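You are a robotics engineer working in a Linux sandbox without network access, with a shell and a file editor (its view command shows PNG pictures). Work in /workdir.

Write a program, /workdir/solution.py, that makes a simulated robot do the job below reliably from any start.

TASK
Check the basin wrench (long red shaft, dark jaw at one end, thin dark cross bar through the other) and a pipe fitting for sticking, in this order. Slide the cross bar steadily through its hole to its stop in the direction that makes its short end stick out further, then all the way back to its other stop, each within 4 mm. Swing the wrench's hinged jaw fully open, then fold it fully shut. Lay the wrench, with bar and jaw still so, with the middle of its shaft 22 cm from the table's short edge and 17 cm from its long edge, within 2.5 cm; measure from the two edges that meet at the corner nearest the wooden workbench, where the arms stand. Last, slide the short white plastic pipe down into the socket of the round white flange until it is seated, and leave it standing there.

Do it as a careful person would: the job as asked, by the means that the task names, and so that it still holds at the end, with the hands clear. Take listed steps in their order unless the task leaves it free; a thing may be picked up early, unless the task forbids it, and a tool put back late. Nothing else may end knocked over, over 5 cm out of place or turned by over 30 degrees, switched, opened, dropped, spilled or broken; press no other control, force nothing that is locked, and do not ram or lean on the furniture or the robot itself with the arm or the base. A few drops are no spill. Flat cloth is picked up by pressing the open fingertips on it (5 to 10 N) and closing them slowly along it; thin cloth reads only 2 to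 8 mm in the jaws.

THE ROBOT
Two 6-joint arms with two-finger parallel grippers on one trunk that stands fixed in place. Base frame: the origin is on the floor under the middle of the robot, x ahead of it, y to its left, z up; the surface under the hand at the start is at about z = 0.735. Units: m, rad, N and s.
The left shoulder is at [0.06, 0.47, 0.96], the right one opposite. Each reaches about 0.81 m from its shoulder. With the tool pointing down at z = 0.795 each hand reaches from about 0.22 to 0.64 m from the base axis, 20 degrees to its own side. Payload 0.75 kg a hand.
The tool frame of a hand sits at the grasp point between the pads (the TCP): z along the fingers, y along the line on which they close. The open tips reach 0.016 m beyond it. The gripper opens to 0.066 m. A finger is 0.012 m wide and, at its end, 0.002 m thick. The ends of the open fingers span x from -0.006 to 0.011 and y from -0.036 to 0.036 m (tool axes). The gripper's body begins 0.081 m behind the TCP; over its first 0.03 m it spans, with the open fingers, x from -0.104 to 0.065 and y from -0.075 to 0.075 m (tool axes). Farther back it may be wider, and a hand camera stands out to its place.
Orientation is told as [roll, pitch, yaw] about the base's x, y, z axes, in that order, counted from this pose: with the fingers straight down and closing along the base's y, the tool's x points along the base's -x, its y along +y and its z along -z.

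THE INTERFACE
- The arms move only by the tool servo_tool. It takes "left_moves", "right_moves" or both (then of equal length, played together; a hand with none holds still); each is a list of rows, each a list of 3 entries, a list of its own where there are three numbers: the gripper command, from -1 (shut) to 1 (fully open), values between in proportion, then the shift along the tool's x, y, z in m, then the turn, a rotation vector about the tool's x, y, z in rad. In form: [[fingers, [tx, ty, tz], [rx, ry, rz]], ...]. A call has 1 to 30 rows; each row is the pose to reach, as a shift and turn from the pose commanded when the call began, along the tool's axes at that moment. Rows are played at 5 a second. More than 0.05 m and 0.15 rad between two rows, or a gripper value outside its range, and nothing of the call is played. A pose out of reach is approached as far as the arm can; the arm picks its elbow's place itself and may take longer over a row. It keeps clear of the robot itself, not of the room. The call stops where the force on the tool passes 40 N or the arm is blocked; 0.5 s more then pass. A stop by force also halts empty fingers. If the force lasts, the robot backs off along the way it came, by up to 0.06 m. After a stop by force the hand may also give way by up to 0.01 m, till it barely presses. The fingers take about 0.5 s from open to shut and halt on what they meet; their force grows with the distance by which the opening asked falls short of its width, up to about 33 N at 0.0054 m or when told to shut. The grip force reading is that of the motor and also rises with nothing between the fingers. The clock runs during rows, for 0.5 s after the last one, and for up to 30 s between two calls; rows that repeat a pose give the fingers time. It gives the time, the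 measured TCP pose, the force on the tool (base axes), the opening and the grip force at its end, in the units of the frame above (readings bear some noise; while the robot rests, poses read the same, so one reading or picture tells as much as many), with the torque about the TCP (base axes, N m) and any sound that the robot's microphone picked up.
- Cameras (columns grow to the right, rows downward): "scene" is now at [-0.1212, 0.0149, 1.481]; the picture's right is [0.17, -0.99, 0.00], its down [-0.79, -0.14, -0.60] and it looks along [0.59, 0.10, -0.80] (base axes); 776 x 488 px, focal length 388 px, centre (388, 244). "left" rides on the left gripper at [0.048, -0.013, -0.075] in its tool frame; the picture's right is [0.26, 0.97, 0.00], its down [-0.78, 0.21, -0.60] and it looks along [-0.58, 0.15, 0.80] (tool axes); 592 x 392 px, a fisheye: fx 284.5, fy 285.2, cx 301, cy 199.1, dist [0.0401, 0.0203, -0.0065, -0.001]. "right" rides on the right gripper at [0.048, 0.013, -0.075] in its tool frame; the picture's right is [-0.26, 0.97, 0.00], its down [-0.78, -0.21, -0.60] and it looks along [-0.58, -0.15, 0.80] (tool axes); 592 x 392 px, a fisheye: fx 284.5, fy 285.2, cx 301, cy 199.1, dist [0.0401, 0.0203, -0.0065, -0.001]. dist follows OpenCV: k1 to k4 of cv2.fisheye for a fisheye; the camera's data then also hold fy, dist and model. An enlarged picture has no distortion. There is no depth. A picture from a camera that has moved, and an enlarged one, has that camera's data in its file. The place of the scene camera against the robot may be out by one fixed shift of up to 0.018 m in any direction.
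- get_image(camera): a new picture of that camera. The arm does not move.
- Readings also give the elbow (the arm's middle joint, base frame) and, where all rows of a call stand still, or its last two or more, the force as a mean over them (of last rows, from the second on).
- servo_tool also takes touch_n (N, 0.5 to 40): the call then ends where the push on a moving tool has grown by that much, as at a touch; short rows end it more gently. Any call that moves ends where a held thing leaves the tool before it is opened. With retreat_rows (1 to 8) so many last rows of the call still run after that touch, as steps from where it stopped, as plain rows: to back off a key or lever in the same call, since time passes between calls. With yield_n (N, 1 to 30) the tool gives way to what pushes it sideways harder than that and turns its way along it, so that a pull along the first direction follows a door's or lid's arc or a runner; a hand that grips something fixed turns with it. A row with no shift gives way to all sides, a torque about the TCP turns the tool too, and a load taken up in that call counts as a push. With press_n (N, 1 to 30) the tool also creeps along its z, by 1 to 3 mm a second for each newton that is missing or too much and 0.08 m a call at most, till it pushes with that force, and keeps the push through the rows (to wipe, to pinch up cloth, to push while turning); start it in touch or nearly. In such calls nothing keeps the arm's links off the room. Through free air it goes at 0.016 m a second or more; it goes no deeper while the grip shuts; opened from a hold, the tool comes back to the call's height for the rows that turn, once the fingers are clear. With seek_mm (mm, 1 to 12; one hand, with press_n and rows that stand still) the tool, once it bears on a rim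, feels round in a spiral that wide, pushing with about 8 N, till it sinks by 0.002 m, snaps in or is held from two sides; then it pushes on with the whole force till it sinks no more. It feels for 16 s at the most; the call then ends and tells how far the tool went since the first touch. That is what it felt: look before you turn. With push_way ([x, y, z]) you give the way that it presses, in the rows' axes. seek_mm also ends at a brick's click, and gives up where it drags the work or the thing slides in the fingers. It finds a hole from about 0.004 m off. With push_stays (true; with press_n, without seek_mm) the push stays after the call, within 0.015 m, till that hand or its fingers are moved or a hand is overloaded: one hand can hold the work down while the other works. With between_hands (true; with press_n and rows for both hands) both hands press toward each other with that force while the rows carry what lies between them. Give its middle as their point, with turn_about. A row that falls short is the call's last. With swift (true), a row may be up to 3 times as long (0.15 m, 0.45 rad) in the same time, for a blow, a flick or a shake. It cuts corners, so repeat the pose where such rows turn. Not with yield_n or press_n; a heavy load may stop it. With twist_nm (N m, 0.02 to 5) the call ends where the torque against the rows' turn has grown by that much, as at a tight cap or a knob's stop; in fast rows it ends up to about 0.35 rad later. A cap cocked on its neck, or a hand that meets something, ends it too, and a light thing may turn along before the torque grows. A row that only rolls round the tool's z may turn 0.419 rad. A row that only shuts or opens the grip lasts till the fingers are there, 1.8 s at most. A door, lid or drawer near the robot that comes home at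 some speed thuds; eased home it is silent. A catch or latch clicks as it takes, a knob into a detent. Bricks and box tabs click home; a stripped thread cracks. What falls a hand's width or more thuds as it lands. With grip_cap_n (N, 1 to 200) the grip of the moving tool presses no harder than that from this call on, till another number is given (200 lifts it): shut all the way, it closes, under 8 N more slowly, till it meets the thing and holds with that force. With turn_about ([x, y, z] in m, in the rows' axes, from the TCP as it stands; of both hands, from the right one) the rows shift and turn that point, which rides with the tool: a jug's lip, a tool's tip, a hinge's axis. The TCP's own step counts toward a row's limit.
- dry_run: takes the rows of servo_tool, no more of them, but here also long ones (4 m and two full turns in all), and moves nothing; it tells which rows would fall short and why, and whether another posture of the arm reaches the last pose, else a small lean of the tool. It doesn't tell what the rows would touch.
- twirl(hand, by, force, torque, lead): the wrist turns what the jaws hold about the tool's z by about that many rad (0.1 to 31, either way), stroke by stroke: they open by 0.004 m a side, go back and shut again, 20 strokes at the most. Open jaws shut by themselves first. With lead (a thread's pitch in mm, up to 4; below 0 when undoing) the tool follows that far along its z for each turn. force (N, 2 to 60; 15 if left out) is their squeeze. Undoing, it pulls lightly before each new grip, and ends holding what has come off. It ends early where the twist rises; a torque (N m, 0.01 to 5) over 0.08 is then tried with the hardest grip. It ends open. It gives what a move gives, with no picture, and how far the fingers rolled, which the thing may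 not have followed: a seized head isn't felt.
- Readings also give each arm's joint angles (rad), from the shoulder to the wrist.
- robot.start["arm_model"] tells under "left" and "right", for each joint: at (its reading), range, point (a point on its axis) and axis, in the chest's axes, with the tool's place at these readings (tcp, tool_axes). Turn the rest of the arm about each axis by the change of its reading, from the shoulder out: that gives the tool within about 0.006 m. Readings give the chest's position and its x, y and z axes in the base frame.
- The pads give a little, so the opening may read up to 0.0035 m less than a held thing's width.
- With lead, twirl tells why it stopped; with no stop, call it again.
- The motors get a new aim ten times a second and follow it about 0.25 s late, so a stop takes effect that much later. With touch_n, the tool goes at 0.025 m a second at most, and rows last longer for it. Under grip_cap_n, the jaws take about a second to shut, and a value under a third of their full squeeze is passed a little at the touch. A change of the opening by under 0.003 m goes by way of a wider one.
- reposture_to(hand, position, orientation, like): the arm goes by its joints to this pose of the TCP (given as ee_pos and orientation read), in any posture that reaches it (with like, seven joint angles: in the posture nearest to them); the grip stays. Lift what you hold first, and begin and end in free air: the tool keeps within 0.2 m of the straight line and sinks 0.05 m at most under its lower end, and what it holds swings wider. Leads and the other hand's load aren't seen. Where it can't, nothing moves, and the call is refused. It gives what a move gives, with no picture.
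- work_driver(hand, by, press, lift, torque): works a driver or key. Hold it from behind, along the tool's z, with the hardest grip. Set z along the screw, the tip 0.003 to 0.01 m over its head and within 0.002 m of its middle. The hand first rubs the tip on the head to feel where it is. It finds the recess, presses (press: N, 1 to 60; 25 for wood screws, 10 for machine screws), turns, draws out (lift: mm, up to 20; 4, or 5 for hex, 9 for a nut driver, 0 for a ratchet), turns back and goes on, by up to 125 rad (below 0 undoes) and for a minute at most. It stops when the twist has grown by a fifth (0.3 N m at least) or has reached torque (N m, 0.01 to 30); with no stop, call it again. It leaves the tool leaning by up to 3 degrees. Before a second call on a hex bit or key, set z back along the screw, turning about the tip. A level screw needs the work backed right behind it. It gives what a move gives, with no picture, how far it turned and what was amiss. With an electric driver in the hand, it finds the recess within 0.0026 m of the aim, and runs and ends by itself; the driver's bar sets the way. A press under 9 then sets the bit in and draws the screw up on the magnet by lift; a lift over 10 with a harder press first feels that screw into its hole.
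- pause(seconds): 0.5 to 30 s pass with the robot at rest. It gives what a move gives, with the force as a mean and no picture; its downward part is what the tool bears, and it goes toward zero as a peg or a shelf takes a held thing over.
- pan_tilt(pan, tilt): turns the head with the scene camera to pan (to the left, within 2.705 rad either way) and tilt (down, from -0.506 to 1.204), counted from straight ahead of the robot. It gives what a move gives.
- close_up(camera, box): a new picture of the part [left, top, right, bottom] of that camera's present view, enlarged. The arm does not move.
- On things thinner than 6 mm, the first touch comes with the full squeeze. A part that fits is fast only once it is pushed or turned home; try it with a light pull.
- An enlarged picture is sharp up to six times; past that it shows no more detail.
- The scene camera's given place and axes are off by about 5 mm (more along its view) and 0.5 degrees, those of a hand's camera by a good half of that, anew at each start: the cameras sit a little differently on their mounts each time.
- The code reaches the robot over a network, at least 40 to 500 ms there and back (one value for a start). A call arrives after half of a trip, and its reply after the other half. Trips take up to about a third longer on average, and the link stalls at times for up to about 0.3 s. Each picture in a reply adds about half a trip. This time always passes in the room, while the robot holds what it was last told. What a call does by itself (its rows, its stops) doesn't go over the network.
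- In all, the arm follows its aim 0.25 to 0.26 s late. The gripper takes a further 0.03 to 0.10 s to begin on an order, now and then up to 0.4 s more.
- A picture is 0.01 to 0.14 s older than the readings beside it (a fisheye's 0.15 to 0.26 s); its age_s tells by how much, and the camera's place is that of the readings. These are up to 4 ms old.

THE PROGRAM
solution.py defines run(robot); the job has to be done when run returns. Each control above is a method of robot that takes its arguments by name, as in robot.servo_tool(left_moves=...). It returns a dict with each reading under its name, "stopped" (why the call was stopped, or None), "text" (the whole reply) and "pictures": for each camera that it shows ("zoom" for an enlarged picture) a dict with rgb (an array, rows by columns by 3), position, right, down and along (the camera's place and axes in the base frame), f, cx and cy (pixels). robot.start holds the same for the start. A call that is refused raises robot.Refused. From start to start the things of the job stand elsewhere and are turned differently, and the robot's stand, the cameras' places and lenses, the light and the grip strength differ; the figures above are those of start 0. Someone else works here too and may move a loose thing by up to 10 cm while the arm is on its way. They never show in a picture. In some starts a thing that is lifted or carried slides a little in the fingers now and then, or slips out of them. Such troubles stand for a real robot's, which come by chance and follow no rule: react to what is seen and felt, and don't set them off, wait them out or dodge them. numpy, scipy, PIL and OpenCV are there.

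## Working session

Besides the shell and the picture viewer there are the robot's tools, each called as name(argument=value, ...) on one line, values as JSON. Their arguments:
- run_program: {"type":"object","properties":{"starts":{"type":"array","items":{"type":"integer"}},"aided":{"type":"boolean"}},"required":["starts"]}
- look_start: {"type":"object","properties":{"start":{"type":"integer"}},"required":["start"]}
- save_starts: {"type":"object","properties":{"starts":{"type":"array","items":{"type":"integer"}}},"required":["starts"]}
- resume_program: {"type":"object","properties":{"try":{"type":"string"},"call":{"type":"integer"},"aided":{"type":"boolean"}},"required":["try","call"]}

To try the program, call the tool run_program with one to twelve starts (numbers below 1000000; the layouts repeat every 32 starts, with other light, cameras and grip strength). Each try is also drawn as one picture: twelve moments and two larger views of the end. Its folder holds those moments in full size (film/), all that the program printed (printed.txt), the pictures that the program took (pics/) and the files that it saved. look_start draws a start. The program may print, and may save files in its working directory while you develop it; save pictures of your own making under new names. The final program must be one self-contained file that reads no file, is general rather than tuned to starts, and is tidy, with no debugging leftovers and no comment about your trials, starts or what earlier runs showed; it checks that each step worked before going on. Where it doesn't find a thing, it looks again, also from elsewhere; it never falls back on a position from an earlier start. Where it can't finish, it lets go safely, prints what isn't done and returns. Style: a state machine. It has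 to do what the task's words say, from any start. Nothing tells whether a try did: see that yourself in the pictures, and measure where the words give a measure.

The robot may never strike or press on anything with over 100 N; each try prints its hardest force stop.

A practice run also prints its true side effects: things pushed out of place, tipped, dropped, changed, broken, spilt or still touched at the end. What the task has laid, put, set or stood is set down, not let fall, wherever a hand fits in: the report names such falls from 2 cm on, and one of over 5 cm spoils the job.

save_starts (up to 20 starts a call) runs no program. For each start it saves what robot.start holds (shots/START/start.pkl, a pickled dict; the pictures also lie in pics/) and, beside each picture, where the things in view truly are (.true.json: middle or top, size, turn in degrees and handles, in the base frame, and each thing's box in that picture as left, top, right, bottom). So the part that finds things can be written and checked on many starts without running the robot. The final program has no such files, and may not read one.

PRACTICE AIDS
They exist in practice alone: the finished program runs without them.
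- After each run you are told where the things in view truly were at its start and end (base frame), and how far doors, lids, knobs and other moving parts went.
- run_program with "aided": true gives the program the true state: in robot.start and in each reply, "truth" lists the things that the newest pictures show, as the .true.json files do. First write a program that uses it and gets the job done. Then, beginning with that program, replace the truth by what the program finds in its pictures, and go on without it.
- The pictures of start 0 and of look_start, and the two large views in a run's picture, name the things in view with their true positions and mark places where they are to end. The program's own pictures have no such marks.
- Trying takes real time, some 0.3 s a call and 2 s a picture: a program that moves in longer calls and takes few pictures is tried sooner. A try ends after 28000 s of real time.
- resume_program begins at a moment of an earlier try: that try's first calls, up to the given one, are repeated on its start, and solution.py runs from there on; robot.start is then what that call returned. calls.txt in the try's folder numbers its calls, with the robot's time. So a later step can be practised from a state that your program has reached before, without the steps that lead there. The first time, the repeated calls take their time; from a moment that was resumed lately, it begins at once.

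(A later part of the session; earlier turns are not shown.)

run_program(starts=[278,214,246,310,261,357], aided=true)

```text
start 278: the program ran to its end; ended at 481 s after 200 calls; force stops 0; side effects: none; picture: runs/065_start278/film.png
truly, at the start (base frame, m): wrench cross bar middle [0.231, 0.05, 0.744], slid to 0.008 (shut 0.0, open 0.03); wrench jaw middle [0.45, 0.217, 0.746], turned to 0.2 degrees (shut 0.0, open 60.0); basin wrench middle [0.342, 0.121, 0.745], turned 46.0 degrees; white pipe stub middle [0.523, -0.075, 0.746], turned 51.0 degrees; socket flange middle [0.395, -0.008, 0.751], turned 43.0 degrees; bagged supply tube middle [0.379, 0.251, 0.745], turned 43.0 degrees; large roller wheel middle [0.537, 0.104, 0.747], turned to 0.7 degrees (shut 0.0, open 360.0); rubber eraser block middle [0.552, -0.177, 0.747], turned 35.0 degrees; square key middle [0.58, -0.175, 0.742], turned -56.0 degrees; brad box middle [0.604, 0.317, 0.746], turned 108.0 degrees; rubber stopper middle [0.574, -0.202, 0.746], turned 45.0 degrees; carpenter pencil middle [0.604, -0.139, 0.741], turned 27.0 degrees; brass slug middle [0.6, -0.157, 0.741], turned 45.0 degrees; steel coupler middle [0.604, -0.177, 0.744], turned 45.0 degrees; rubber washer middle [0.623, -0.156, 0.74], turned 45.0 degrees; midget wrench pouch middle [0.622, 0.021, 0.738], turned 44.0 degrees
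truly, at the end (base frame, m): wrench cross bar middle [0.443, -0.097, 0.744], slid to 0.0 (shut 0.0, open 0.03); wrench jaw middle [0.369, 0.169, 0.746], turned to -0.0 degrees (shut 0.0, open 60.0); basin wrench middle [0.421, 0.035, 0.745], turned 116.0 degrees; white pipe stub middle [0.378, -0.029, 0.796], turned -3.0 degrees; socket flange middle [0.378, -0.029, 0.751], turned 41.0 degrees; bagged supply tube middle [0.379, 0.251, 0.745], turned 43.0 degrees
truly, parts that move: wrench cross bar slides from 0 (shut) to 30 (open) mm: 8 at the start, -0 to 30 on the way, 0 at the end; wrench jaw turns from 0 (shut) to 60 (open) degrees: 0.2 at the start, -0 to 60 on the way, -0 at the end; large roller wheel turns from 0 (shut) to 360 (open) degrees: 0.7 at the start, 0.7 to 0.7 on the way, 0.7 at the end; small roller wheel turns from 0 (shut) to 360 (open) degrees: 0.4 at the start, 0.4 to 0.4 on the way, 0.4 at the end
The job is done.

start 214: the program ran to its end; ended at 484 s after 213 calls; force stops 0; side effects: none; picture: runs/065_start214/film.png
truly, at the start (base frame, m): wrench cross bar middle [0.231, 0.05, 0.744], slid to 0.008 (shut 0.0, open 0.03); wrench jaw middle [0.45, 0.217, 0.746], turned to 0.2 degrees (shut 0.0, open 60.0); basin wrench middle [0.342, 0.121, 0.745], turned 46.0 degrees; white pipe stub middle [0.523, -0.075, 0.746], turned 51.0 degrees; socket flange middle [0.395, -0.008, 0.751], turned 43.0 degrees; bagged supply tube middle [0.379, 0.251, 0.745], turned 43.0 degrees; brad box middle [0.604, 0.317, 0.746], turned 108.0 degrees; large roller wheel middle [0.537, 0.104, 0.747], turned to 0.7 degrees (shut 0.0, open 360.0); rubber eraser block middle [0.552, -0.177, 0.747], turned 35.0 degrees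; solder spool middle [0.681, 0.29, 0.756], turned 5.0 degrees; midget wrench pouch middle [0.622, 0.021, 0.738], turned 44.0 degrees; square key middle [0.58, -0.175, 0.742], turned -56.0 degrees; carpenter pencil middle [0.604, -0.139, 0.741], turned 27.0 degrees; rubber stopper middle [0.574, -0.202, 0.746], turned 45.0 degrees; spline roller middle [0.625, 0.099, 0.747], turned -3.0 degrees; steel coupler middle [0.604, -0.177, 0.744], turned 45.0 degrees
truly, at the end (base frame, m): wrench cross bar middle [0.433, -0.096, 0.744], slid to 0.0 (shut 0.0, open 0.03); wrench jaw middle [0.371, 0.174, 0.746], turned to 0.1 degrees (shut 0.0, open 60.0); basin wrench middle [0.417, 0.037, 0.745], turned 114.0 degrees; folding table top [0.778, -0.141, 0.735], turned -45.0 degrees; white pipe stub middle [0.373, -0.018, 0.796], turned -4.0 degrees; socket flange middle [0.373, -0.019, 0.751], turned 40.0 degrees; bagged supply tube middle [0.379, 0.251, 0.745], turned 43.0 degrees
truly, parts that move: wrench cross bar slides from 0 (shut) to 30 (open) mm: 8 at the start, -0 to 30 on the way, 0 at the end; wrench jaw turns from 0 (shut) to 60 (open) degrees: 0.2 at the start, -0 to 60 on the way, 0.1 at the end; large roller wheel turns from 0 (shut) to 360 (open) degrees: 0.7 at the start, 0.7 to 0.7 on the way, 0.7 at the end; small roller wheel turns from 0 (shut) to 360 (open) degrees: 0.4 at the start, 0.4 to 0.4 on the way, 0.4 at the end
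Trouble: the basin wrench is not where it was
The job is done.

start 246: the program ran to its end; ended at 461 s after 197 calls; force stops 0; side effects: none; picture: runs/065_start246/film.png
truly, at the start (base frame, m): wrench cross bar middle [0.231, 0.05, 0.744], slid to 0.008 (shut 0.0, open 0.03); wrench jaw middle [0.45, 0.217, 0.746], turned to 0.2 degrees (shut 0.0, open 60.0); basin wrench middle [0.342, 0.121, 0.745], turned 46.0 degrees; white pipe stub middle [0.523, -0.075, 0.746], turned 51.0 degrees; socket flange middle [0.395, -0.008, 0.751], turned 43.0 degrees; bagged supply tube middle [0.379, 0.251, 0.745], turned 43.0 degrees; brad box middle [0.604, 0.317, 0.746], turned 108.0 degrees; rubber eraser block middle [0.552, -0.177, 0.747], turned 35.0 degrees; large roller wheel middle [0.537, 0.104, 0.747], turned to 0.7 degrees (shut 0.0, open 360.0); square key middle [0.58, -0.175, 0.742], turned -56.0 degrees; rubber stopper middle [0.574, -0.202, 0.746], turned 45.0 degrees; carpenter pencil middle [0.604, -0.139, 0.741], turned 27.0 degrees; brass slug middle [0.6, -0.157, 0.741], turned 45.0 degrees; steel coupler middle [0.604, -0.177, 0.744], turned 45.0 degrees; solder spool middle [0.681, 0.29, 0.756], turned 5.0 degrees; midget wrench pouch middle [0.622, 0.021, 0.738], turned 44.0 degrees
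truly, at the end (base frame, m): wrench cross bar middle [0.439, -0.095, 0.744], slid to 0.0007 (shut 0.0, open 0.03); wrench jaw middle [0.372, 0.174, 0.746], turned to 0.6 degrees (shut 0.0, open 60.0); basin wrench middle [0.42, 0.037, 0.745], turned 115.0 degrees; folding table top [0.778, -0.141, 0.735], turned -45.0 degrees; white pipe stub middle [0.377, -0.018, 0.796], turned -67.0 degrees; socket flange middle [0.377, -0.018, 0.751], turned 42.0 degrees; bagged supply tube middle [0.378, 0.252, 0.745], turned 42.0 degrees
truly, parts that move: wrench cross bar slides from 0 (shut) to 30 (open) mm: 8 at the start, -0 to 30 on the way, 0.7 at the end; wrench jaw turns from 0 (shut) to 60 (open) degrees: 0.2 at the start, -0 to 60 on the way, 0.6 at the end; large roller wheel turns from 0 (shut) to 360 (open) degrees: 0.7 at the start, 0.7 to 0.7 on the way, 0.7 at the end; small roller wheel turns from 0 (shut) to 360 (open) degrees: 0.4 at the start, 0.4 to 0.4 on the way, 0.4 at the end
The job is done.

start 310: the program ran to its end; ended at 482 s after 219 calls; force stops 0; side effects: floor flange was pushed out of place; picture: runs/065_start310/film.png
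truly, at the start (base frame, m): wrench cross bar middle [0.231, 0.05, 0.744], slid to 0.008 (shut 0.0, open 0.03); wrench jaw middle [0.45, 0.217, 0.746], turned to 0.2 degrees (shut 0.0, open 60.0); basin wrench middle [0.342, 0.121, 0.745], turned 46.0 degrees; white pipe stub middle [0.523, -0.075, 0.746], turned 51.0 degrees; socket flange middle [0.395, -0.008, 0.751], turned 43.0 degrees; bagged supply tube middle [0.379, 0.251, 0.745], turned 43.0 degrees; brad box middle [0.604, 0.317, 0.746], turned 108.0 degrees; rubber eraser block middle [0.552, -0.177, 0.747], turned 35.0 degrees; square key middle [0.58, -0.175, 0.742], turned -56.0 degrees; large roller wheel middle [0.537, 0.104, 0.747], turned to 0.7 degrees (shut 0.0, open 360.0); rubber stopper middle [0.574, -0.202, 0.746], turned 45.0 degrees; carpenter pencil middle [0.604, -0.139, 0.741], turned 27.0 degrees; steel coupler middle [0.604, -0.177, 0.744], turned 45.0 degrees; solder spool middle [0.681, 0.29, 0.756], turned 5.0 degrees; rubber washer middle [0.623, -0.156, 0.74], turned 45.0 degrees; midget wrench pouch middle [0.622, 0.021, 0.738], turned 44.0 degrees
truly, at the end (base frame, m): wrench cross bar middle [0.43, -0.092, 0.751], slid to 0.0023 (shut 0.0, open 0.03); wrench jaw middle [0.368, 0.178, 0.746], turned to 0.1 degrees (shut 0.0, open 60.0); basin wrench middle [0.413, 0.04, 0.749], turned 113.0 degrees; folding table top [0.778, -0.141, 0.735], turned -45.0 degrees; white pipe stub middle [0.469, -0.012, 0.796], turned -39.0 degrees; socket flange middle [0.469, -0.012, 0.751], turned 71.0 degrees; bagged supply tube middle [0.379, 0.251, 0.745], turned 43.0 degrees
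truly, parts that move: wrench cross bar slides from 0 (shut) to 30 (open) mm: 8 at the start, 1.4 to 30 on the way, 2.3 at the end; wrench jaw turns from 0 (shut) to 60 (open) degrees: 0.2 at the start, 0 to 60 on the way, 0.1 at the end; large roller wheel turns from 0 (shut) to 360 (open) degrees: 0.7 at the start, 0.7 to 0.7 on the way, 0.7 at the end; small roller wheel turns from 0 (shut) to 360 (open) degrees: 0.4 at the start, 0.4 to 0.4 on the way, 0.4 at the end; left tool box latch turns from 0 (shut) to 100 (open) degrees: 84 at the start, 84 to 84 on the way, 84 at the end
Trouble: the fingers missed the basin wrench
The job is done.

start 261: the program ran to its end; ended at 319 s after 144 calls; force stops 0; side effects: none; picture: runs/065_start261/film.png
truly, at the start (base frame, m): wrench cross bar middle [0.248, -0.08, 0.744], slid to 0.008 (shut 0.0, open 0.03); wrench jaw middle [0.52, -0.117, 0.746], turned to 0.2 degrees (shut 0.0, open 60.0); basin wrench middle [0.376, -0.108, 0.745], turned 1.0 degrees; white pipe stub middle [0.252, -0.333, 0.746], turned -4.0 degrees; socket flange middle [0.38, -0.293, 0.751], turned -90.0 degrees; bagged supply tube middle [0.445, -0.041, 0.745], turned -2.0 degrees; rubber eraser block middle [0.265, -0.466, 0.747], turned -10.0 degrees; large roller wheel middle [0.453, -0.256, 0.747], turned to 0.7 degrees (shut 0.0, open 360.0); carpenter pencil middle [0.329, -0.475, 0.741], turned -18.0 degrees; square key middle [0.286, -0.484, 0.742], turned -101.0 degrees; midget wrench pouch middle [0.455, -0.375, 0.738], turned -1.0 degrees; dark nut middle [0.298, -0.483, 0.741], turned 0.0 degrees; brass slug middle [0.314, -0.485, 0.741], turned 0.0 degrees; amber screwdriver middle [0.399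, -0.454, 0.751], turned -179.0 degrees; large socket middle [0.349, -0.501, 0.748], turned 0.0 degrees; steel coupler middle [0.302, -0.502, 0.744], turned 0.0 degrees
truly, at the end (base frame, m): wrench cross bar middle [0.204, -0.189, 0.744], slid to 0.0 (shut 0.0, open 0.03); wrench jaw middle [0.48, -0.203, 0.746], turned to 0.0 degrees (shut 0.0, open 60.0); basin wrench middle [0.336, -0.21, 0.745], turned 8.0 degrees; folding table top [0.45, -0.6, 0.735], turned -90.0 degrees; white pipe stub middle [0.381, -0.288, 0.796], turned 41.0 degrees; socket flange middle [0.381, -0.289, 0.751], turned -92.0 degrees; left tool box latch middle [0.207, -0.785, 0.924], turned to 84.0 degrees (shut 0.0, open 100.0); steel coupler middle [0.302, -0.502, 0.744], turned 0.0 degrees; large socket middle [0.349, -0.501, 0.748], turned 0.0 degrees; rubber stopper middle [0.263, -0.499, 0.746], turned 0.0 degrees; wooden dowel middle [0.292, -0.591, 0.741], turned -2.0 degrees; rubber eraser block middle [0.265, -0.466, 0.747], turned -10.0 degrees; rubber washer middle [0.33, -0.5, 0.74], turned 0.0 degrees; brass slug middle [0.314, -0.485, 0.741], turned 0.0 degrees; pocket screwdriver middle [0.333, -0.607, 0.744], turned -4.0 degrees; square key middle [0.286, -0.484, 0.742], turned -101.0 degrees
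truly, parts that move: wrench cross bar slides from 0 (shut) to 30 (open) mm: 8 at the start, -0 to 30 on the way, 0 at the end; wrench jaw turns from 0 (shut) to 60 (open) degrees: 0.2 at the start, -0 to 60 on the way, 0 at the end; large roller wheel turns from 0 (shut) to 360 (open) degrees: 0.7 at the start, 0.7 to 0.7 on the way, 0.7 at the end; left tool box latch turns from 0 (shut) to 100 (open) degrees: 84 at the start, 84 to 84 on the way, 84 at the end; small roller wheel turns from 0 (shut) to 360 (open) degrees: 0.4 at the start, 0.4 to 0.4 on the way, 0.4 at the end
The job is done.

start 357: the program ran to its end; ended at 304 s after 146 calls; force stops 0; side effects: none; picture: runs/065_start357/film.png
truly, at the start (base frame, m): wrench cross bar middle [0.248, -0.08, 0.744], slid to 0.008 (shut 0.0, open 0.03); wrench jaw middle [0.521, -0.117, 0.746], turned to 0.2 degrees (shut 0.0, open 60.0); basin wrench middle [0.376, -0.108, 0.745], turned 1.0 degrees; folding table top [0.45, -0.6, 0.735], turned -90.0 degrees; white pipe stub middle [0.252, -0.333, 0.746], turned -4.0 degrees; socket flange middle [0.38, -0.293, 0.751], turned -90.0 degrees; large roller wheel middle [0.453, -0.256, 0.747], turned to 0.7 degrees (shut 0.0, open 360.0); midget wrench pouch middle [0.455, -0.375, 0.738], turned -1.0 degrees; spline roller middle [0.512, -0.322, 0.747], turned -48.0 degrees; bagged supply tube middle [0.445, -0.041, 0.745], turned -2.0 degrees; amber screwdriver middle [0.399, -0.453, 0.751], turned -179.0 degrees; rubber eraser block middle [0.265, -0.466, 0.747], turned -10.0 degrees; carpenter pencil middle [0.329, -0.475, 0.741], turned -18.0 degrees; brass slug middle [0.314, -0.485, 0.741], turned 0.0 degrees; square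 key middle [0.286, -0.484, 0.742], turned -101.0 degrees; dark nut middle [0.298, -0.483, 0.741], turned 0.0 degrees
truly, at the end (base frame, m): wrench cross bar middle [0.201, -0.189, 0.744], slid to 0.0003 (shut 0.0, open 0.03); wrench jaw middle [0.477, -0.205, 0.746], turned to -0.0 degrees (shut 0.0, open 60.0); basin wrench middle [0.333, -0.211, 0.745], turned 7.0 degrees; folding table top [0.45, -0.6, 0.735], turned -90.0 degrees; white pipe stub middle [0.383, -0.29, 0.796], turned 41.0 degrees; socket flange middle [0.383, -0.29, 0.751], turned -88.0 degrees; left tool box latch middle [0.207, -0.784, 0.924], turned to 84.0 degrees (shut 0.0, open 100.0); steel coupler middle [0.302, -0.502, 0.744], turned 0.0 degrees; rubber stopper middle [0.263, -0.499, 0.746], turned 0.0 degrees; large socket middle [0.349, -0.501, 0.748], turned 0.0 degrees; wooden dowel middle [0.292, -0.591, 0.741], turned -2.0 degrees; pocket screwdriver middle [0.333, -0.607, 0.744], turned -4.0 degrees; rubber eraser block middle [0.265, -0.466, 0.747], turned -10.0 degrees; rubber washer middle [0.33, -0.5, 0.74], turned 0.0 degrees; brass slug middle [0.314, -0.485, 0.741], turned 0.0 degrees; square key middle [0.286, -0.484, 0.742], turned -101.0 degrees
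truly, parts that move: wrench cross bar slides from 0 (shut) to 30 (open) mm: 8 at the start, -0 to 30 on the way, 0.3 at the end; wrench jaw turns from 0 (shut) to 60 (open) degrees: 0.2 at the start, -0 to 60 on the way, -0 at the end; large roller wheel turns from 0 (shut) to 360 (open) degrees: 0.7 at the start, 0.7 to 0.7 on the way, 0.7 at the end; small roller wheel turns from 0 (shut) to 360 (open) degrees: 0.4 at the start, 0.4 to 0.4 on the way, 0.4 at the end; left tool box latch turns from 0 (shut) to 100 (open) degrees: 84 at the start, 84 to 84 on the way, 84 at the end
The job is done.
```

```bash
cd /workdir && grep -v '^ *\(stands\|find\|down\|weave\)' runs/065_start310/out.txt | cut -c1-220 | sed -n 1,140p
```

```text
== set_up W 342,121,745 y46 t0 | 0.008 | 0.2 | P 523,-75,746 y51 t0 | F 395,-8,751 y43 t0
   parts [0.53, 0.39, 0.87] [ 0.2  0.2  0.   1.3  0.5 15.3] slide 2.2 jaw 0.1 0.6 0.91
table [ 0.7813 -0.1365  0.735  -0.781 ] 0.72 lift 0.013 goal [0.4128 0.0458 0.735 ]
== calibrate W 342,121,745 y46 t0 | 0.008 | 0.2 | P 523,-75,746 y51 t0 | F 395,-8,751 y43 t0
   track basin wrench [(0.34, 0.71, [-0.0, -0.0, 0.0, 0.0])]
   parts [0.62, 0.7, 0.92] [ 0.1  0.1  0.   1.   0.3 12. ] slide 7.7 jaw 1.3 0.5 0.93
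   track flange [(0.61, 0.95, [-0.0, -0.0, 0.0, 0.0])]
calibrated left 8 759 True [-0.   -0.03 -0.19  0.11  0.83 -1.62] [-0.4  0.9  1.5] [-0.02  0.14 -0.01] 0.18
   track basin wrench [(0.39, 0.72, [-0.0, -0.0, 0.0, 0.0])]
   parts [0.63, 0.72, 0.91] [ 0.1  0.1  0.   1.   0.3 11.9] slide 7.7 jaw 1.3 0.4 0.94
   track flange [(0.57, 0.95, [0.0, 0.0, 0.0, 0.0])]
   depth [(0.63, np.float64(0.3)), (0.61, np.float64(0.4)), (0.63, np.float64(0.3))]
lined up left basin wrench [-0.8  7.9 -0.3  3.7]
   track basin wrench [(0.35, 0.71, [0.0, 0.0, 0.0, -0.0])]
   parts [0.62, 0.7, 0.91] [ 0.1  0.1  0.   1.   0.3 12. ] slide 7.7 jaw 1.3 0.3 0.93
   track flange [(0.57, 0.95, [0.0, 0.0, 0.0, 0.0])]
calibrated right 8 1165 True [-0.   -0.02 -0.31 -0.52 -1.65  0.43] [ 1.1 -1.6  0.2] [0.11 0.12 0.08] 0.17
   track basin wrench [(0.35, 0.71, [0.0, -0.0, 0.0, 0.0])]
   parts [0.62, 0.7, 0.91] [ 0.1  0.1  0.   1.   0.3 12. ] slide 7.7 jaw 1.2 0.4 0.94
   track flange [(0.58, 0.95, [-0.0, -0.0, 0.0, 0.0])]
   depth [(0.58, np.float64(0.9)), (0.58, np.float64(0.9)), (0.58, np.float64(1.0))]
lined up right basin wrench [-9.9  3.5 -0.9 -0.1]
== survey W 342,121,745 y46 t0 | 0.008 | 0.2 | P 523,-75,746 y51 t0 | F 395,-8,751 y43 t0
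   track basin wrench [(0.39, 0.71, [-0.0, 0.0, 0.0, -0.0])]
   parts [0.61, 0.7, 0.91] [ 0.1  0.1  0.   1.   0.3 12. ] slide 7.7 jaw 1.3 0.5 0.93
   track flange [(0.57, 0.95, [-0.0, 0.0, 0.0, 0.0])]
   track white pipe [(0.32, 0.89, [0.0, -0.0, 0.0, 1.0])]
== slide_bar_out W 342,121,745 y46 t0 | 0.008 | 0.2 | P 523,-75,746 y51 t0 | F 395,-8,751 y43 t0
plan basin wrench 1 0.12 right [ 64.  52.  67.   0.  61. 102.]
   track basin wrench [(0.29, 0.64, [-0.0, -0.0, 0.0, -4.0])]
   parts [0.38, 0.87, 0.0] [  0.1   0.1   0.    1.7   0.3 100. ] slide 8.5 jaw 0.5 0.5 0.0
   held 0.0091 [-0.9 -0.5 -1.2 -3.3 -1.8 -0.8] W 342,121,745 y46 t0 | 0.0078 | 0.1 | P 523,-75,746 y51 t0 | F 395,-8,751 y43 t0
   press 9.2
   stroke [-3.2  6.9 -1.5 20.7 -5.   1.5] 0.0091 W 345,122,745 y47 t1 | 0.03 | -0.0 | P 523,-75,746 y51 t0 | F 395,-8,751 y43 t0
   track basin wrench [(0.24, 0.6, [3.0, 1.0, 0.0, 20.0])]
   parts [0.37, 0.79, 0.0] [  0.1   0.1   0.    1.7   0.3 100. ] slide 30.2 jaw 0.5 0.5 0.0
== slide_bar_back W 345,123,745 y47 t0 | 0.03 | -0.0 | P 523,-75,746 y51 t0 | F 395,-8,751 y43 t0
plan basin wrench 1 0.22 right [58. 50. 70. 10. 59. 90.]
   track basin wrench [(0.3, 0.56, [1.0, -1.0, 0.0, -6.0])]
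   parts [0.35, 0.73, 0.0] [  0.1   0.1   0.    1.5   0.3 100. ] slide 29.0 jaw 0.5 0.5 0.0
   held 0.0092 [ 0.  -0.6 -2.3 -1.9 -1.4 -2.5] W 345,122,745 y47 t0 | 0.0298 | 0.2 | P 523,-75,746 y51 t0 | F 395,-8,751 y43 t0
   press 9.1
   stroke [  9.9  -0.6   0.1  13.  -13.4 -10.6] 0.0092 W 347,130,745 y47 t0 | 0.0017 | 0.2 | P 523,-75,746 y51 t0 | F 395,-8,751 y43 t0
   track basin wrench [(0.29, 0.57, [1.0, 9.0, 0.0, -2.0])]
   parts [0.37, 0.74, 0.0] [  0.1   0.1   0.    1.7   0.3 100. ] slide 1.7 jaw 0.5 0.5 0.0
== swing_jaw W 347,130,745 y47 t0 | 0.0014 | 0.2 | P 523,-75,746 y51 t0 | F 395,-8,751 y43 t0
plan basin wrench 2 0.0 left [ 33.  42.  87.  -0.  51. -10.]
   track basin wrench [(0.41, 0.67, [-1.0, -1.0, 0.0, -0.0])]
   parts [0.52, 0.0, 0.83] [ 0.2  0.2  0.   1.7 10.   8. ] slide 6.4 jaw -0.8 -1.0 0.77
   held 0.0001 [-1.3 -1.2 -1.  -0.8  2.6 -3.5] W 328,80,745 y47 t0 | 0.0014 | 0.2 | P 523,-75,746 y51 t0 | F 395,-8,751 y43 t0
Trouble: the fingers missed the basin wrench
== recover W 328,80,745 y47 t0 | 0.0014 | 0.2 | P 523,-75,746 y51 t0 | F 395,-8,751 y43 t0
== survey W 328,80,745 y47 t0 | 0.0014 | 0.2 | P 523,-75,746 y51 t0 | F 395,-8,751 y43 t0
   track basin wrench [(0.01, 0.34, [3.0, -27.0, 0.0, -3.0])]
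   parts [0.69, 0.76, 0.89] [ 0.2  0.2  0.   1.3  2.8 16.4] slide 8.1 jaw 1.0 0.9 0.92
   track basin wrench [(0.37, 0.76, [-0.0, -0.0, 0.0, 0.0])]
   parts [0.66, 0.82, 0.91] [ 0.1  0.1  0.   1.   0.3 11.6] slide 1.1 jaw 1.0 0.4 0.93
   track flange [(0.57, 0.95, [-0.0, 0.0, 0.0, 0.0])]
   track white pipe [(0.34, 0.89, [0.0, 0.0, 0.0, 0.0])]
== swing_jaw W 328,80,745 y47 t0 | 0.0014 | 0.2 | P 523,-75,746 y51 t0 | F 395,-8,751 y43 t0
plan basin wrench 2 0.0 left [39. 44. 82. -0. 54. -4.]
   track basin wrench [(0.35, 0.7, [-1.0, 1.0, 0.0, -6.0])]
   parts [0.6, 0.0, 0.81] [ 0.2  0.2  0.   1.6 10.   8.5] slide 5.8 jaw -1.3 -1.2 0.8
   held 0.0263 [ 0.8  0.6 -1.  -1.3  2.1  1.8] W 327,79,745 y47 t0 | 0.0014 | -0.0 | P 523,-75,746 y51 t0 | F 395,-8,751 y43 t0
   stroke 0.0267 W 330,77,745 y49 t0 | 0.0014 | 60.0 | P 523,-75,746 y51 t0 | F 395,-8,751 y43 t0
   track basin wrench [(0.2, 0.65, [1.0, -2.0, 0.0, 17.0])]
   parts [0.6, 0.0, 0.65] [ 0.4  0.4  0.   4.2 10.  12.7] slide 5.8 jaw 60.5 60.6 0.74
   open True 61.7 W 330,77,745 y49 t0 | 0.0014 | 60.0 | P 523,-75,746 y51 t0 | F 395,-8,751 y43 t0
   stroke 0.0264 W 324,83,745 y45 t0 | 0.0014 | -0.0 | P 523,-75,746 y51 t0 | F 395,-8,751 y43 t0
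   track basin wrench [(0.4, 0.69, [-4.0, 5.0, 0.0, -50.0])]
   parts [0.6, 0.0, 0.79] [ 0.2  0.2  0.   1.7 10.   8.3] slide 5.8 jaw -1.4 -1.3 0.78
== lay_wrench W 324,83,745 y45 t0 | 0.0014 | 0.0 | P 523,-75,746 y51 t0 | F 395,-8,751 y43 t0
berth 4.28 [4. 0.] 113.0
plan flange 0 0.23 right [ 49.  50.  71.  15.  47. 130.]
   track flange [(0.46, 0.77, [-1.0, -1.0, 0.0, 0.0])]
   held 0.0315 [-0.3 -0.8 -1.1 -2.5  1.   1.4] W 324,83,745 y45 t0 | 0.0014 | 0.0 | P 523,-75,746 y51 t0 | F 393,-8,751 y42 t0
   lifted 0.018 [ 1.  -0.3  0.1 -4.2 -1.8  1.4] W 324,83,745 y45 t0 | 0.0014 | 0.0 | P 523,-75,746 y51 t0 | F 395,-8,769 y42 t0
   carried [-1.3  0.4 -0.6  2.2  3.3  2.4] 0.0315 W 324,83,745 y45 t0 | 0.0014 | 0.0 | P 523,-75,746 y51 t0 | F 369,-14,769 y43 t0
   set [-0.3  1.5 -0.   3.   0.3  3.7] W 324,83,745 y45 t0 | 0.0014 | 0.0 | P 523,-75,746 y51 t0 | F 370,-13,751 y42 t0
   track flange [(0.45, 0.79, [-1.0, 1.0, 0.0, 0.0])]
plan basin wrench 0 0.15 left [49. 41. 92. 19. 48. 80.]
   track basin wrench [(0.34, 0.62, [-1.0, -2.0, 0.0, 3.0])]
   parts [0.6, 0.38, 0.83] [ 0.1  0.1  0.   0.9  0.2 12.9] slide 2.1 jaw 0.5 -1.0 0.85
   held 0.0169 [ 1.3  0.1 -0.1  0.5 -2.6 -1.1] W 325,82,745 y45 t0 | 0.0018 | 0.0 | P 523,-75,746 y51 t0 | F 370,-14,751 y42 t0
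   lifted 0.046 [-0.1 -1.2 -0.2 -3.4 -8.3 -6.4] W 324,81,763 y44 t0 | 0.0018 | 0.0 | P 523,-75,746 y51 t0 | F 370,-14,751 y42 t0
   carried [-1.3  0.5 -2.2  1.8  6.6 -4.1] 0.0169 W 418,40,788 y113 t10 | 0.0018 | -0.0 | P 523,-75,746 y51 t0 | F 466,-20,751 y66 t0
   set [  2.8  -4.2   5.8 -12.7  -7.5   0.8] W 422,35,750 y113 t1 | 0.0018 | 0.0 | P 523,-75,746 y51 t0 | F 473,-21,751 y67 t0
   track basin wrench [(0.35, 0.6, [5.0, -10.0, 0.0, -6.0])]
   parts [0.69, 0.74, 0.57] [ 0.1  0.1  0.   0.9  0.3 13.7] slide -3.5 jaw 15.1 1.3 0.88
== check_wrench W 422,35,750 y113 t2 | 0.0018 | 0.0 | P 523,-75,746 y51 t0 | F 473,-21,751 y67 t0
   track basin wrench [(0.26, 0.67, [2.0, 4.0, 0.0, 23.0])]
   parts [0.65, 0.64, 0.66] [0.1 0.1 0.  1.1 0.7 8. ] slide -6.7 jaw 4.8 -1.6 0.8
off goal [11.6 -6.7]
== survey W 422,35,750 y113 t2 | 0.0018 | 0.0 | P 523,-75,746 y51 t0 | F 473,-21,751 y67 t0
   track basin wrench [(0.26, 0.65, [0.0, 0.0, 0.0, -0.0])]
   parts [0.61, 0.79, 0.46] [ 0.1  0.1  0.   1.3  0.6 10.9] slide -19.6 jaw 2.3 2.0 0.35
   track flange [(0.02, 0.12, [18.0, -2.0, 0.0, 0.0])]
   track flange [(0.37, 0.88, [-0.0, 0.0, 0.0, 0.0])]
   track white pipe [(0.27, 0.89, [-0.0, 0.0, 0.0, -0.0])]
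== seat_pipe W 422,35,750 y113 t2 | 0.0018 | 0.0 | P 523,-75,746 y51 t0 | F 473,-21,751 y67 t0
plan white pipe 0 2.12 right [ 45.  56.  61. -21.  46.   4.]
   track white pipe [(0.4, 0.95, [-0.0, -1.0, 0.0, -2.0])]
   held 0.0204 [ 0.9  1.   0.6  5.7 -5.3 -1.9] W 422,35,750 y113 t2 | 0.0016 | 0.0 | P 523,-75,746 y51 t1 | F 473,-21,751 y67 t0
   lifted 0.018 [-0.3  0.3  0.9  6.5 -4.2 -3.8] W 422,35,750 y113 t2 | 0.0016 | 0.0 | P 522,-76,765 y51 t1 | F 473,-21,751 y67 t0
   carried [ 1.9  0.5  1.3  4.8 -2.5  1.6] 0.0204 W 425,35,750 y105 t2 | 0.0016 | 0.0 | P 463,-113,765 y17 t2 | F 472,-21,751 y67 t0
   set [  7.8   3.1  14.7  12.5 -31.1   2.7] W 417,35,751 y111 t2 | 0.0016 | 0.0 | P 469,-110,760 y17 t2 | F 471,-18,751 y71 t1
   track white pipe [(0.4, 0.91, [4.0, -2.0, 0.0, -7.0])]
== seat_pipe W 413,40,749 y113 t2 | 0.0016 | 0.0 | P 467,-115,745 y16 t21 | F 470,-12,751 y72 t0
plan white pipe 0 0.71 right [ 47.  40.  99. -50.  21.  75.]
   track white pipe [(0.26, 0.84, [0.0, 0.0, 0.0, -1.0])]
   held 0.0208 [ 0.3  1.6 -0.6  1.5  0.7  1.5] W 414,40,749 y113 t2 | 0.0023 | 0.1 | P 467,-114,746 y16 t23 | F 470,-12,751 y72 t0
== find_socket W 414,40,749 y113 t2 | 0.0023 | 0.1 | P 491,-12,839 y-66 t90 | F 470,-12,751 y72 t0
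   pipe [ 1.6 -0.  -0.3  0.  -0.1] 0.97
   socket [-2.4  8.1 -0.9] [0.74, 0.86]
   off [22.8 -0.4 17.3]  P 492,-12,839 y-55 t90 | F 470,-12,751 y72 t0
== enter_socket W 414,40,749 y113 t2 | 0.0023 | 0.1 | P 492,-12,839 y-55 t90 | F 470,-12,751 y72 t0
== push_home W 414,40,749 y113 t2 | 0.0023 | 0.1 | P 482,-7,818 y-160 t78 | F 470,-12,751 y72 t0
   in [ 0.5 -0.2 -0.4  1.2  1.6 -4.4] W 413,40,749 y113 t2 | 0.0023 | 0.1 | P 468,-13,808 y-56 t90 | F 469,-13,751 y71 t0
   in [ 1.9  0.7 -0.   2.3 -8.3  0. ] W 413,40,749 y113 t2 | 0.0023 | 0.1 | P 470,-12,796 y-120 t90 | F 469,-12,751 y71 t0
   socket [4.4 4.2 1.4] [0.72, 0.79]
== check_all W 413,40,749 y113 t2 | 0.0023 | 0.1 | P 469,-12,796 y-39 t90 | F 469,-12,751 y71 t0
   track basin wrench [(0.31, 0.67, [-3.0, -8.0, 0.0, 4.0])]
   parts [0.65, 0.71, 0.63] [0.1 0.1 0.  1.1 0.4 7.2] slide -2.0 jaw 4.1 -1.3 0.78
off goal [ 2.7 -1. ]
The job is done.
```

View /workdir/runs/065_start310/film.png

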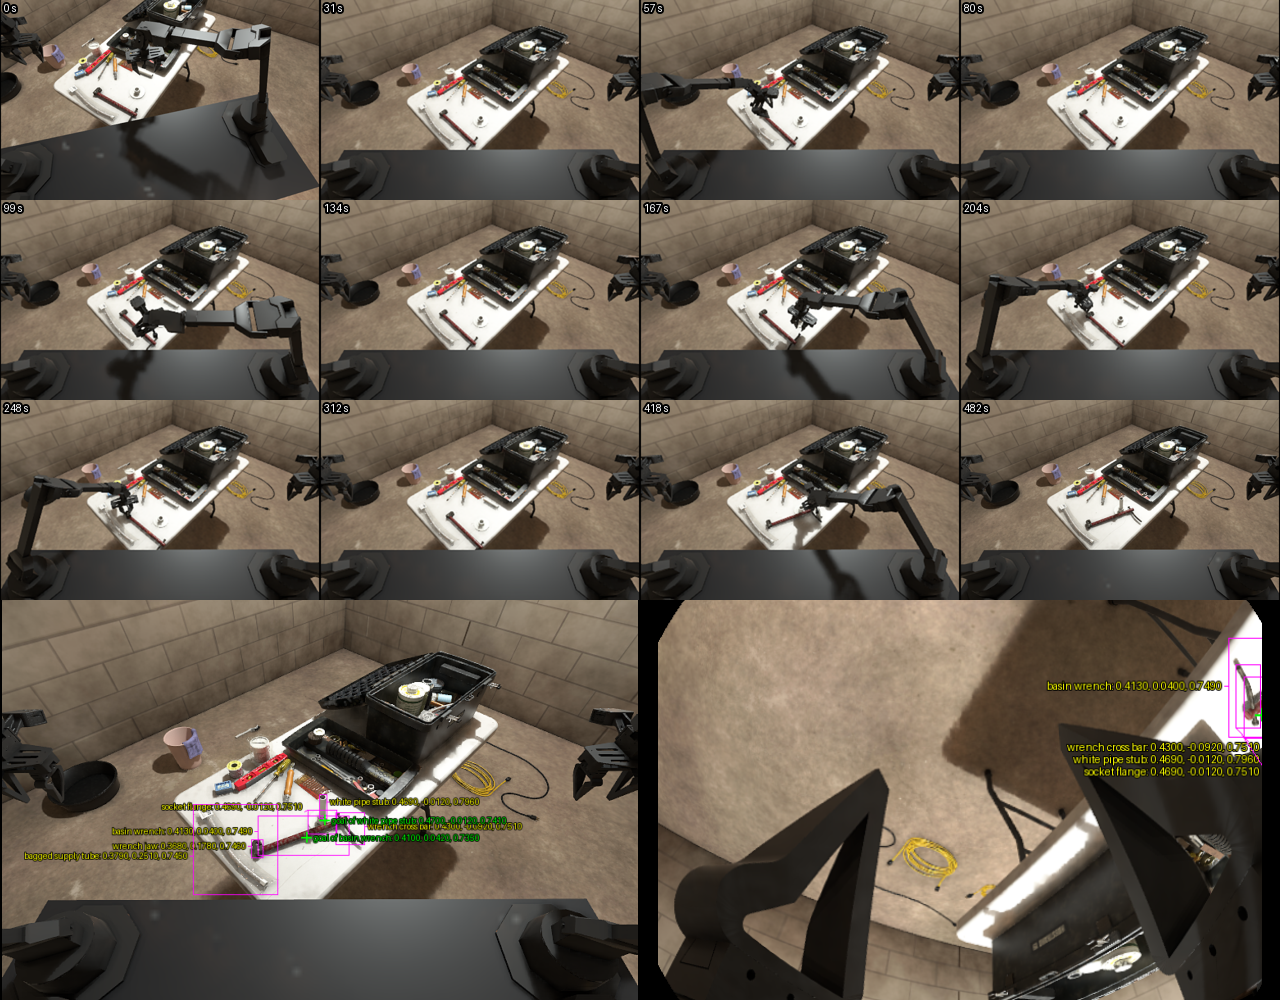

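```bash
cd /workdir && grep -H -A1 'lifted 0.046' runs/0[4-6]*/out.txt | grep -v '^--' | sed 's#runs/##; s#/out.txt##' | cut -c1-175 | grep carried; echo; grep -c 'lifted 0.018' runs/05[458]*/out.txt | wc -l; grep -n -B3 -A8 'y113 t10' runs/065_start310/trace.txt | cut -c1-220; cat src/z_dev.py | sed -n 1,63p
```

```text
044_start20-   carried [-0.6 -1.  -2.5  2.6  2.5  1.5] 0.0167 W 414,35,788 y13 t0 | 0.0002 | 0.0 | P 396,-102,746 y132 t0 | F 476,-46,751 y-156 t0
045_start64-   carried [-0.4 -1.1 -0.8  4.1  2.5  1.9] 0.0166 W 416,39,790 y114 t1 | 0.0004 | 0.0 | P 387,-32,746 y-89 t0 | F 511,27,751 y-45 t0
045_start65-   carried [-1.1 -0.2 -2.5  7.   5.2 -4.9] 0.0169 W 373,76,789 y58 t1 | 0.0 | 0.1 | P 358,-76,746 y89 t0 | F 434,41,751 y163 t0
045_start69-   carried [-0.6 -0.7 -0.2 -3.4  3.4 -3.3] 0.0171 W 402,-166,792 y22 t3 | 0.0005 | 0.4 | P 252,-333,746 y-4 t0 | F 380,-293,751 y-90 t0
045_start69-   carried [ 0.3 -0.3 -1.3  5.   3.5  7.8] 0.0166 W 330,-214,789 y10 t9 | 0.0006 | -0.0 | P 252,-333,746 y-4 t0 | F 380,-293,751 y-90 t0
045_start73-   carried [-1.2  0.9 -3.8  4.   9.8  2.3] 0.0168 W 412,37,787 y12 t0 | 0.0004 | 0.0 | P 388,-86,746 y-31 t0 | F 495,-28,751 y36 t0
045_start74-   carried [-2.1 -0.4  0.1  1.6  5.1  2.6] 0.0167 W 405,34,791 y13 t0 | 0.0005 | -0.0 | P 300,-55,746 y-35 t0 | F 436,-26,751 y16 t0
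045_start76-   carried [-1.  -0.3 -1.6  2.3  3.1  9.2] 0.0167 W 412,35,789 y15 t0 | 0.0004 | -0.0 | P 351,-69,746 y53 t0 | F 501,-68,751 y-131 t0
045_start78-   carried [-0.4 -0.7 -2.5  4.6  5.9  1.3] 0.0167 W 413,44,788 y11 t10 | 0.0001 | -0.0 | P 325,-73,746 y134 t0 | F 446,-18,751 y45 t0
045_start92-   carried [-0.6  0.6 -0.6  3.2 -0.9 -6.5] 0.0165 W 418,339,790 y71 t1 | 0.0012 | -0.0 | P 297,299,746 y-49 t0 | F 461,283,751 y-166 t0
046_start101-   carried [-1.4  0.3  0.3  0.3  1.8 -3.8] 0.0166 W 409,-165,791 y15 t10 | 0.0298 | -0.0 | P 252,-333,746 y-4 t0 | F 380,-293,751 y-90 t0
046_start101-   carried [-2.2 -0.7 -2.5 -3.7  5.4  4.2] 0.0204 W 412,-161,745 y15 t0 | 0.0001 | -0.0 | P 410,-214,789 y8 t8 | F 380,-293,751 y-90 t0
046_start101-   carried [-0.8  0.4  1.7  3.3  4.1 -4.8] 0.0167 W 326,-211,793 y84 t1 | 0.0001 | 0.1 | P 413,-214,745 y7 t19 | F 380,-293,751 y-90 t0
046_start133-   carried [-2.  -0.1 -3.3 -6.3  5.2 -2.1] 0.0201 W 402,-125,746 y2 t2 | 0.0001 | -0.0 | P 430,-193,788 y-4 t1 | F 380,-293,751 y-90 t0
046_start133-   carried [-0.5 -1.   0.6 -0.1  3.   3.1] 0.0164 W 329,-219,792 y71 t2 | 0.0 | 0.0 | P 434,-191,746 y-4 t0 | F 380,-293,751 y-90 t0
046_start156-   carried [-0.9 -0.9  0.7  2.3  2.1  2. ] 0.0168 W 412,340,792 y75 t1 | 0.0007 | 0.0 | P 297,299,746 y-49 t0 | F 461,283,751 y-166 t0
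046_start79-   carried [-1.   0.5 -3.8  1.1  4.7 -2.6] 0.0167 W 405,41,787 y105 t0 | 0.0001 | 0.1 | P 301,-54,746 y-72 t0 | F 512,-52,751 y42 t0
046_start92-   carried [ 0.6  0.   1.3  1.3 -2.1  3.6] 0.0167 W 420,340,792 y70 t1 | 0.0002 | -0.0 | P 297,299,746 y-49 t0 | F 461,283,751 y-166 t0
048_start100-   carried [-0.7 -0.6 -2.3  4.3 -1.7 -3. ] 0.0166 W 376,73,790 y58 t1 | 0.0006 | -0.0 | P 368,-37,746 y60 t0 | F 447,71,751 y38 t0
048_start101-   carried [-1.9 -1.5 -3.9 -3.6  4.1 -2.5] 0.0205 W 402,-128,745 y3 t0 | 0.0001 | 0.0 | P 430,-196,787 y-4 t3 | F 380,-293,751 y-90 t0
048_start101-   carried [-0.1 -0.4  1.7  0.6  3.9  4.2] 0.0168 W 331,-218,793 y72 t0 | 0.0 | 0.0 | P 432,-194,746 y-4 t0 | F 380,-293,751 y-90 t0
048_start156-   carried [ 0.1 -0.   0.3 -1.3 -4.4 -0.3] 0.0166 W 413,338,789 y73 t0 | 0.0 | 0.0 | P 297,299,746 y-49 t0 | F 461,283,751 y-166 t0
048_start97-   carried [-0.6  1.2 -3.  -0.2  1.9 -5.9] 0.0167 W 374,81,788 y56 t1 | 0.0 | 0.1 | P 358,-76,746 y89 t0 | F 444,57,751 y164 t0
048_start98-   carried [-1.1  1.5 -3.2 -1.3  4.  -5.1] 0.0166 W 374,83,787 y59 t0 | 0.0004 | -0.0 | P 423,-58,746 y-161 t0 | F 450,71,751 y-48 t0
050_start206-   carried [-0.5  0.2 -2.7  2.4  1.5  2. ] 0.0166 W 414,44,788 y11 t0 | -0.0 | 0.0 | P 325,-73,746 y134 t0 | F 441,-23,751 y44 t0
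054_start207-   carried [ 1.   0.  -1.7 -0.1  0.4 -2.2] 0.017 W 406,39,788 y105 t1 | -0.0 | -0.0 | P 301,-54,746 y-72 t0 | F 512,-52,751 y42 t0
054_start212-   carried [ 1.4 -2.4 -2.2 -5.  -0.5  5.1] 0.017 W 413,38,789 y12 t0 | 0.0 | -0.0 | P 396,-102,746 y132 t0 | F 476,-46,751 y-156 t0
054_start214-   carried [-0.8  1.9 -4.7  4.4  5.7  2.7] 0.0166 W 416,42,786 y11 t1 | 0.0001 | 0.0 | P 523,-75,746 y51 t0 | F 395,-34,751 y42 t0
054_start216-   carried [-1.9 -0.4 -3.5  6.   5.6 -0.1] 0.0167 W 410,39,788 y10 t0 | 0.0 | 0.0 | P 451,-120,746 y-146 t0 | F 425,-30,751 y-82 t0
054_start220-   carried [-0.2 -0.3 -0.1  2.4  4.6 -3. ] 0.0167 W 412,340,791 y75 t1 | 0.0001 | -0.0 | P 297,299,746 y-49 t0 | F 461,283,751 y-166 t0
055_start222-   carried [ 0.9 -1.1  1.  -1.8 -2.2 -6. ] 0.0169 W 379,78,792 y48 t0 | 0.0004 | -0.0 | P 382,-68,746 y14 t0 | F 476,62,751 y-45 t0
055_start224-   carried [ 0.9 -0.8 -0.1 -2.1  0.8  1.7] 0.0167 W 417,40,791 y113 t1 | 0.0005 | 0.0 | P 369,-32,746 y-101 t0 | F 511,26,751 y-45 t0
055_start225-   carried [-2.1  2.  -2.9  3.4  6.2 -3.3] 0.0167 W 372,77,788 y57 t1 | 0.0 | 0.0 | P 358,-76,746 y89 t0 | F 442,55,751 y164 t0
055_start226-   carried [-2.  -0.  -2.8  7.   6.7 -1.8] 0.0169 W 372,79,788 y57 t1 | 0.0005 | 0.0 | P 423,-58,746 y-161 t0 | F 445,69,751 y-48 t0
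055_start228-   carried [-0.2  0.9 -3.2  4.4  2.8 -1.7] 0.0165 W 377,75,788 y59 t1 | 0.0001 | 0.0 | P 368,-37,746 y60 t0 | F 447,71,751 y38 t0
055_start229-   carried [-3.   0.5 -1.2 -5.9  5.3  5.2] 0.02 W 420,-172,745 y14 t0 | 0.0002 | 0.1 | P 428,-215,790 y-4 t1 | F 380,-293,751 y-90 t0
055_start229-   carried [ 0.4  1.2  0.9 -0.8 -4.9 -3.5] 0.0165 W 326,-213,792 y83 t0 | 0.0002 | 0.0 | P 432,-215,746 y-4 t0 | F 380,-293,751 y-90 t0
055_start230-   carried [ 0.2  0.7 -1.4  6.3  3.4 -1.8] 0.0166 W 411,45,789 y71 t1 | 0.0006 | 0.0 | P 414,-104,746 y50 t0 | F 470,30,751 y-49 t0
058_start256-   carried [-0.3 -1.1 -1.4  5.2  3.5 -2.3] 0.0164 W 414,40,790 y119 t1 | 0.0 | 0.1 | P 390,-35,746 y-89 t0 | F 511,26,751 y-45 t0
058_start257-   carried [ 0.  -0.  -0.8 -2.   2.4 -6.5] 0.0167 W 376,137,790 y71 t0 | 0.0 | 0.7 | P 358,-76,746 y89 t0 | F 419,59,751 y163 t0
058_start258-   carried [ 0.6  0.2  0.9  2.4  1.7 -5.2] 0.0168 W 360,173,792 y58 t0 | 0.008 | 0.1 | P 423,-58,746 y-161 t0 | F 419,78,751 y-48 t0
058_start259-   carried [-0.3  0.9 -1.2  0.6  3.1 -4. ] 0.0167 W 390,137,790 y58 t1 | 0.0072 | 0.2 | P 429,-156,746 y11 t0 | F 436,45,751 y44 t0
058_start276-   carried [ 0.3 -1.3 -2.2 -1.3  2.6  1.1] 0.0166 W 414,34,789 y12 t0 | 0.0007 | -0.0 | P 396,-102,746 y132 t0 | F 476,-46,751 y-156 t0
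058_start278-   carried [-2.   0.1 -2.7  1.3  5.1 -4.3] 0.0163 W 415,41,788 y116 t0 | 0.0 | 0.0 | P 523,-75,746 y51 t0 | F 376,-19,751 y43 t0
058_start280-   carried [-0.7  0.1 -2.1  4.2  4.1 -6.3] 0.0168 W 409,103,789 y69 t0 | 0.0081 | 0.2 | P 451,-120,746 y-146 t0 | F 460,31,751 y-84 t0
065_start214-   carried [ 2.2  1.8 -1.1  0.9 -0.3  5.7] 0.0168 W 418,41,789 y114 t9 | -0.0 | -0.0 | P 523,-75,746 y51 t0 | F 372,-15,751 y42 t0
065_start246-   carried [-1.1  1.7 -3.3  6.9  8.  -2.5] 0.0169 W 417,42,787 y115 t1 | 0.0007 | -0.0 | P 523,-75,746 y51 t0 | F 372,-18,751 y42 t0
065_start278-   carried [-1.4 -0.2 -4.3  9.5  1.6 -6.2] 0.0168 W 419,34,787 y116 t1 | -0.0 | 0.0 | P 523,-75,746 y51 t0 | F 375,-20,751 y43 t0
065_start310-   carried [-1.3  0.5 -2.2  1.8  6.6 -4.1] 0.0169 W 418,40,788 y113 t10 | 0.0018 | -0.0 | P 523,-75,746 y51 t0 | F 466,-20,751 y66 t0

36
import pickle
np.set_printoptions(suppress=True, linewidth=200)
import builtins
def log(*a):
    if OUT: builtins.print(*a, file=OUT[0], flush=True)
    else: builtins.print(*a)
def print(*a, **kw):
    builtins.print(*a, **kw)
    if OUT: log(*a)
OUT = []
def truth(reply, name):
    for t in reply.get('truth', []):
        if t['name'] == name: return t
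class Spy:
    def __init__(s, robot): s.r = robot; s.start = robot.start; s.Refused = robot.Refused; s.n = 0; s.last = robot.start; s.f = open('trace.txt', 'w'); OUT[:] = [open('out.txt', 'w')]
    def __getattr__(s, name):
        def call(**kw):
            r = getattr(s.r, name)(**kw); s.n += 1; s.last = r; report(s)
            side = 'left' if 'left_moves' in kw or kw.get('hand') == 'left' else 'right'
            opts = {k: (np.degrees(v).round().astype(int).tolist() if k == 'like' else v) for k, v in kw.items() if not k.endswith('_moves') and k not in ('position', 'orientation')}
            extra = [l for l in r['text'].split('\n') if not l.startswith(('t:', 'left_', 'right_', 'chest', 'head', 'left joints', 'right joints'))]
            s.f.write(f"{s.n} {name} {opts} t={r.get('t')} " + (f"{side} p={r[side+'_ee_pos']} o={r[side+'_orientation']} F={r[side+'_force']} T={r[side+'_ft_torque']} w={r[side+'_grip_width']} g={r[side+'_grasp_force']} " if 'left_ee_pos' in r else '') + ' | '.join(extra)[:400] + '\n'); s.f.flush()
            return r
        return call
def state(reply):
    w, b, j = (truth(reply, n) for n in ('basin wrench', 'wrench cross bar', 'wrench jaw'))
    return f"W {w and (w['centre'], w['yaw'], w['tilt'])} bar {b and b['now']} jaw {j and j['now']}"

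SEEN = {}
KEPT = []
def report(robot):
    for t in robot.last.get('truth', []): SEEN[t['name']] = t
    if not SEEN: return ''
    now = {t['name'] for t in robot.last.get('truth', [])}
    def g(n, f): return (f(SEEN[n]) + ('' if n in now else '?')) if n in SEEN else '-'
    pose = lambda t: '%d,%d,%d y%d t%d' % (*[round(c * 1000) for c in t['centre']], t['yaw'], t['tilt'])
    return ' | '.join(['W ' + g('basin wrench', pose), g('wrench cross bar', lambda t: str(t['now'])), g('wrench jaw', lambda t: str(t['now'])),
                       'P ' + g('white pipe stub', pose), 'F ' + g('socket flange', pose)])
def meta(view):
    d = {k: v for k, v in view.__dict__.items() if k not in ('rgb', 'features', 'blind')}
    d['blind'] = None if view.blind is None else np.packbits(view.blind)
    d['sum'] = int(view.rgb.astype(np.int64).sum())
    return d
def keep(kind, views, **kw):
    KEPT.append({'kind': kind, 'views': [meta(v) for v in views], 'truth': copy.deepcopy(SEEN), **copy.deepcopy(kw)})
def save_kept():
    pickle.dump(KEPT, open('log.pkl', 'wb'))
import os
class Pk(pickle.Pickler):
    def persistent_id(s, o):
        if isinstance(o, Spy): return 'robot'
        if isinstance(o, type) and globals().get(o.__name__) is o and o.__module__ == Job.__module__: return 'c:' + o.__name__
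class Unpk(pickle.Unpickler):
    def persistent_load(s, p): return s.robot if p == 'robot' else globals()[p[2:]]
def checkpoint(job, name, **kw):
    if 'truth' not in job.robot.start or name in ('set_up', 'calibrate', 'recover'): return
    job.bench.whole.features = None
    with open('ck_%03d_%s.pkl' % (job.robot.n, name), 'wb') as f:
        Pk(f).dump({'job': job, 'name': name, 'n': job.robot.n, 'start': job.robot.start, 'seen': SEEN, **kw})
def restore(robot, path):
    u = Unpk(open(path, 'rb')); u.robot = robot; D = u.load()
    robot.n, robot.start = D['n'], D['start']; SEEN.update(D['seen'])
    return D
```

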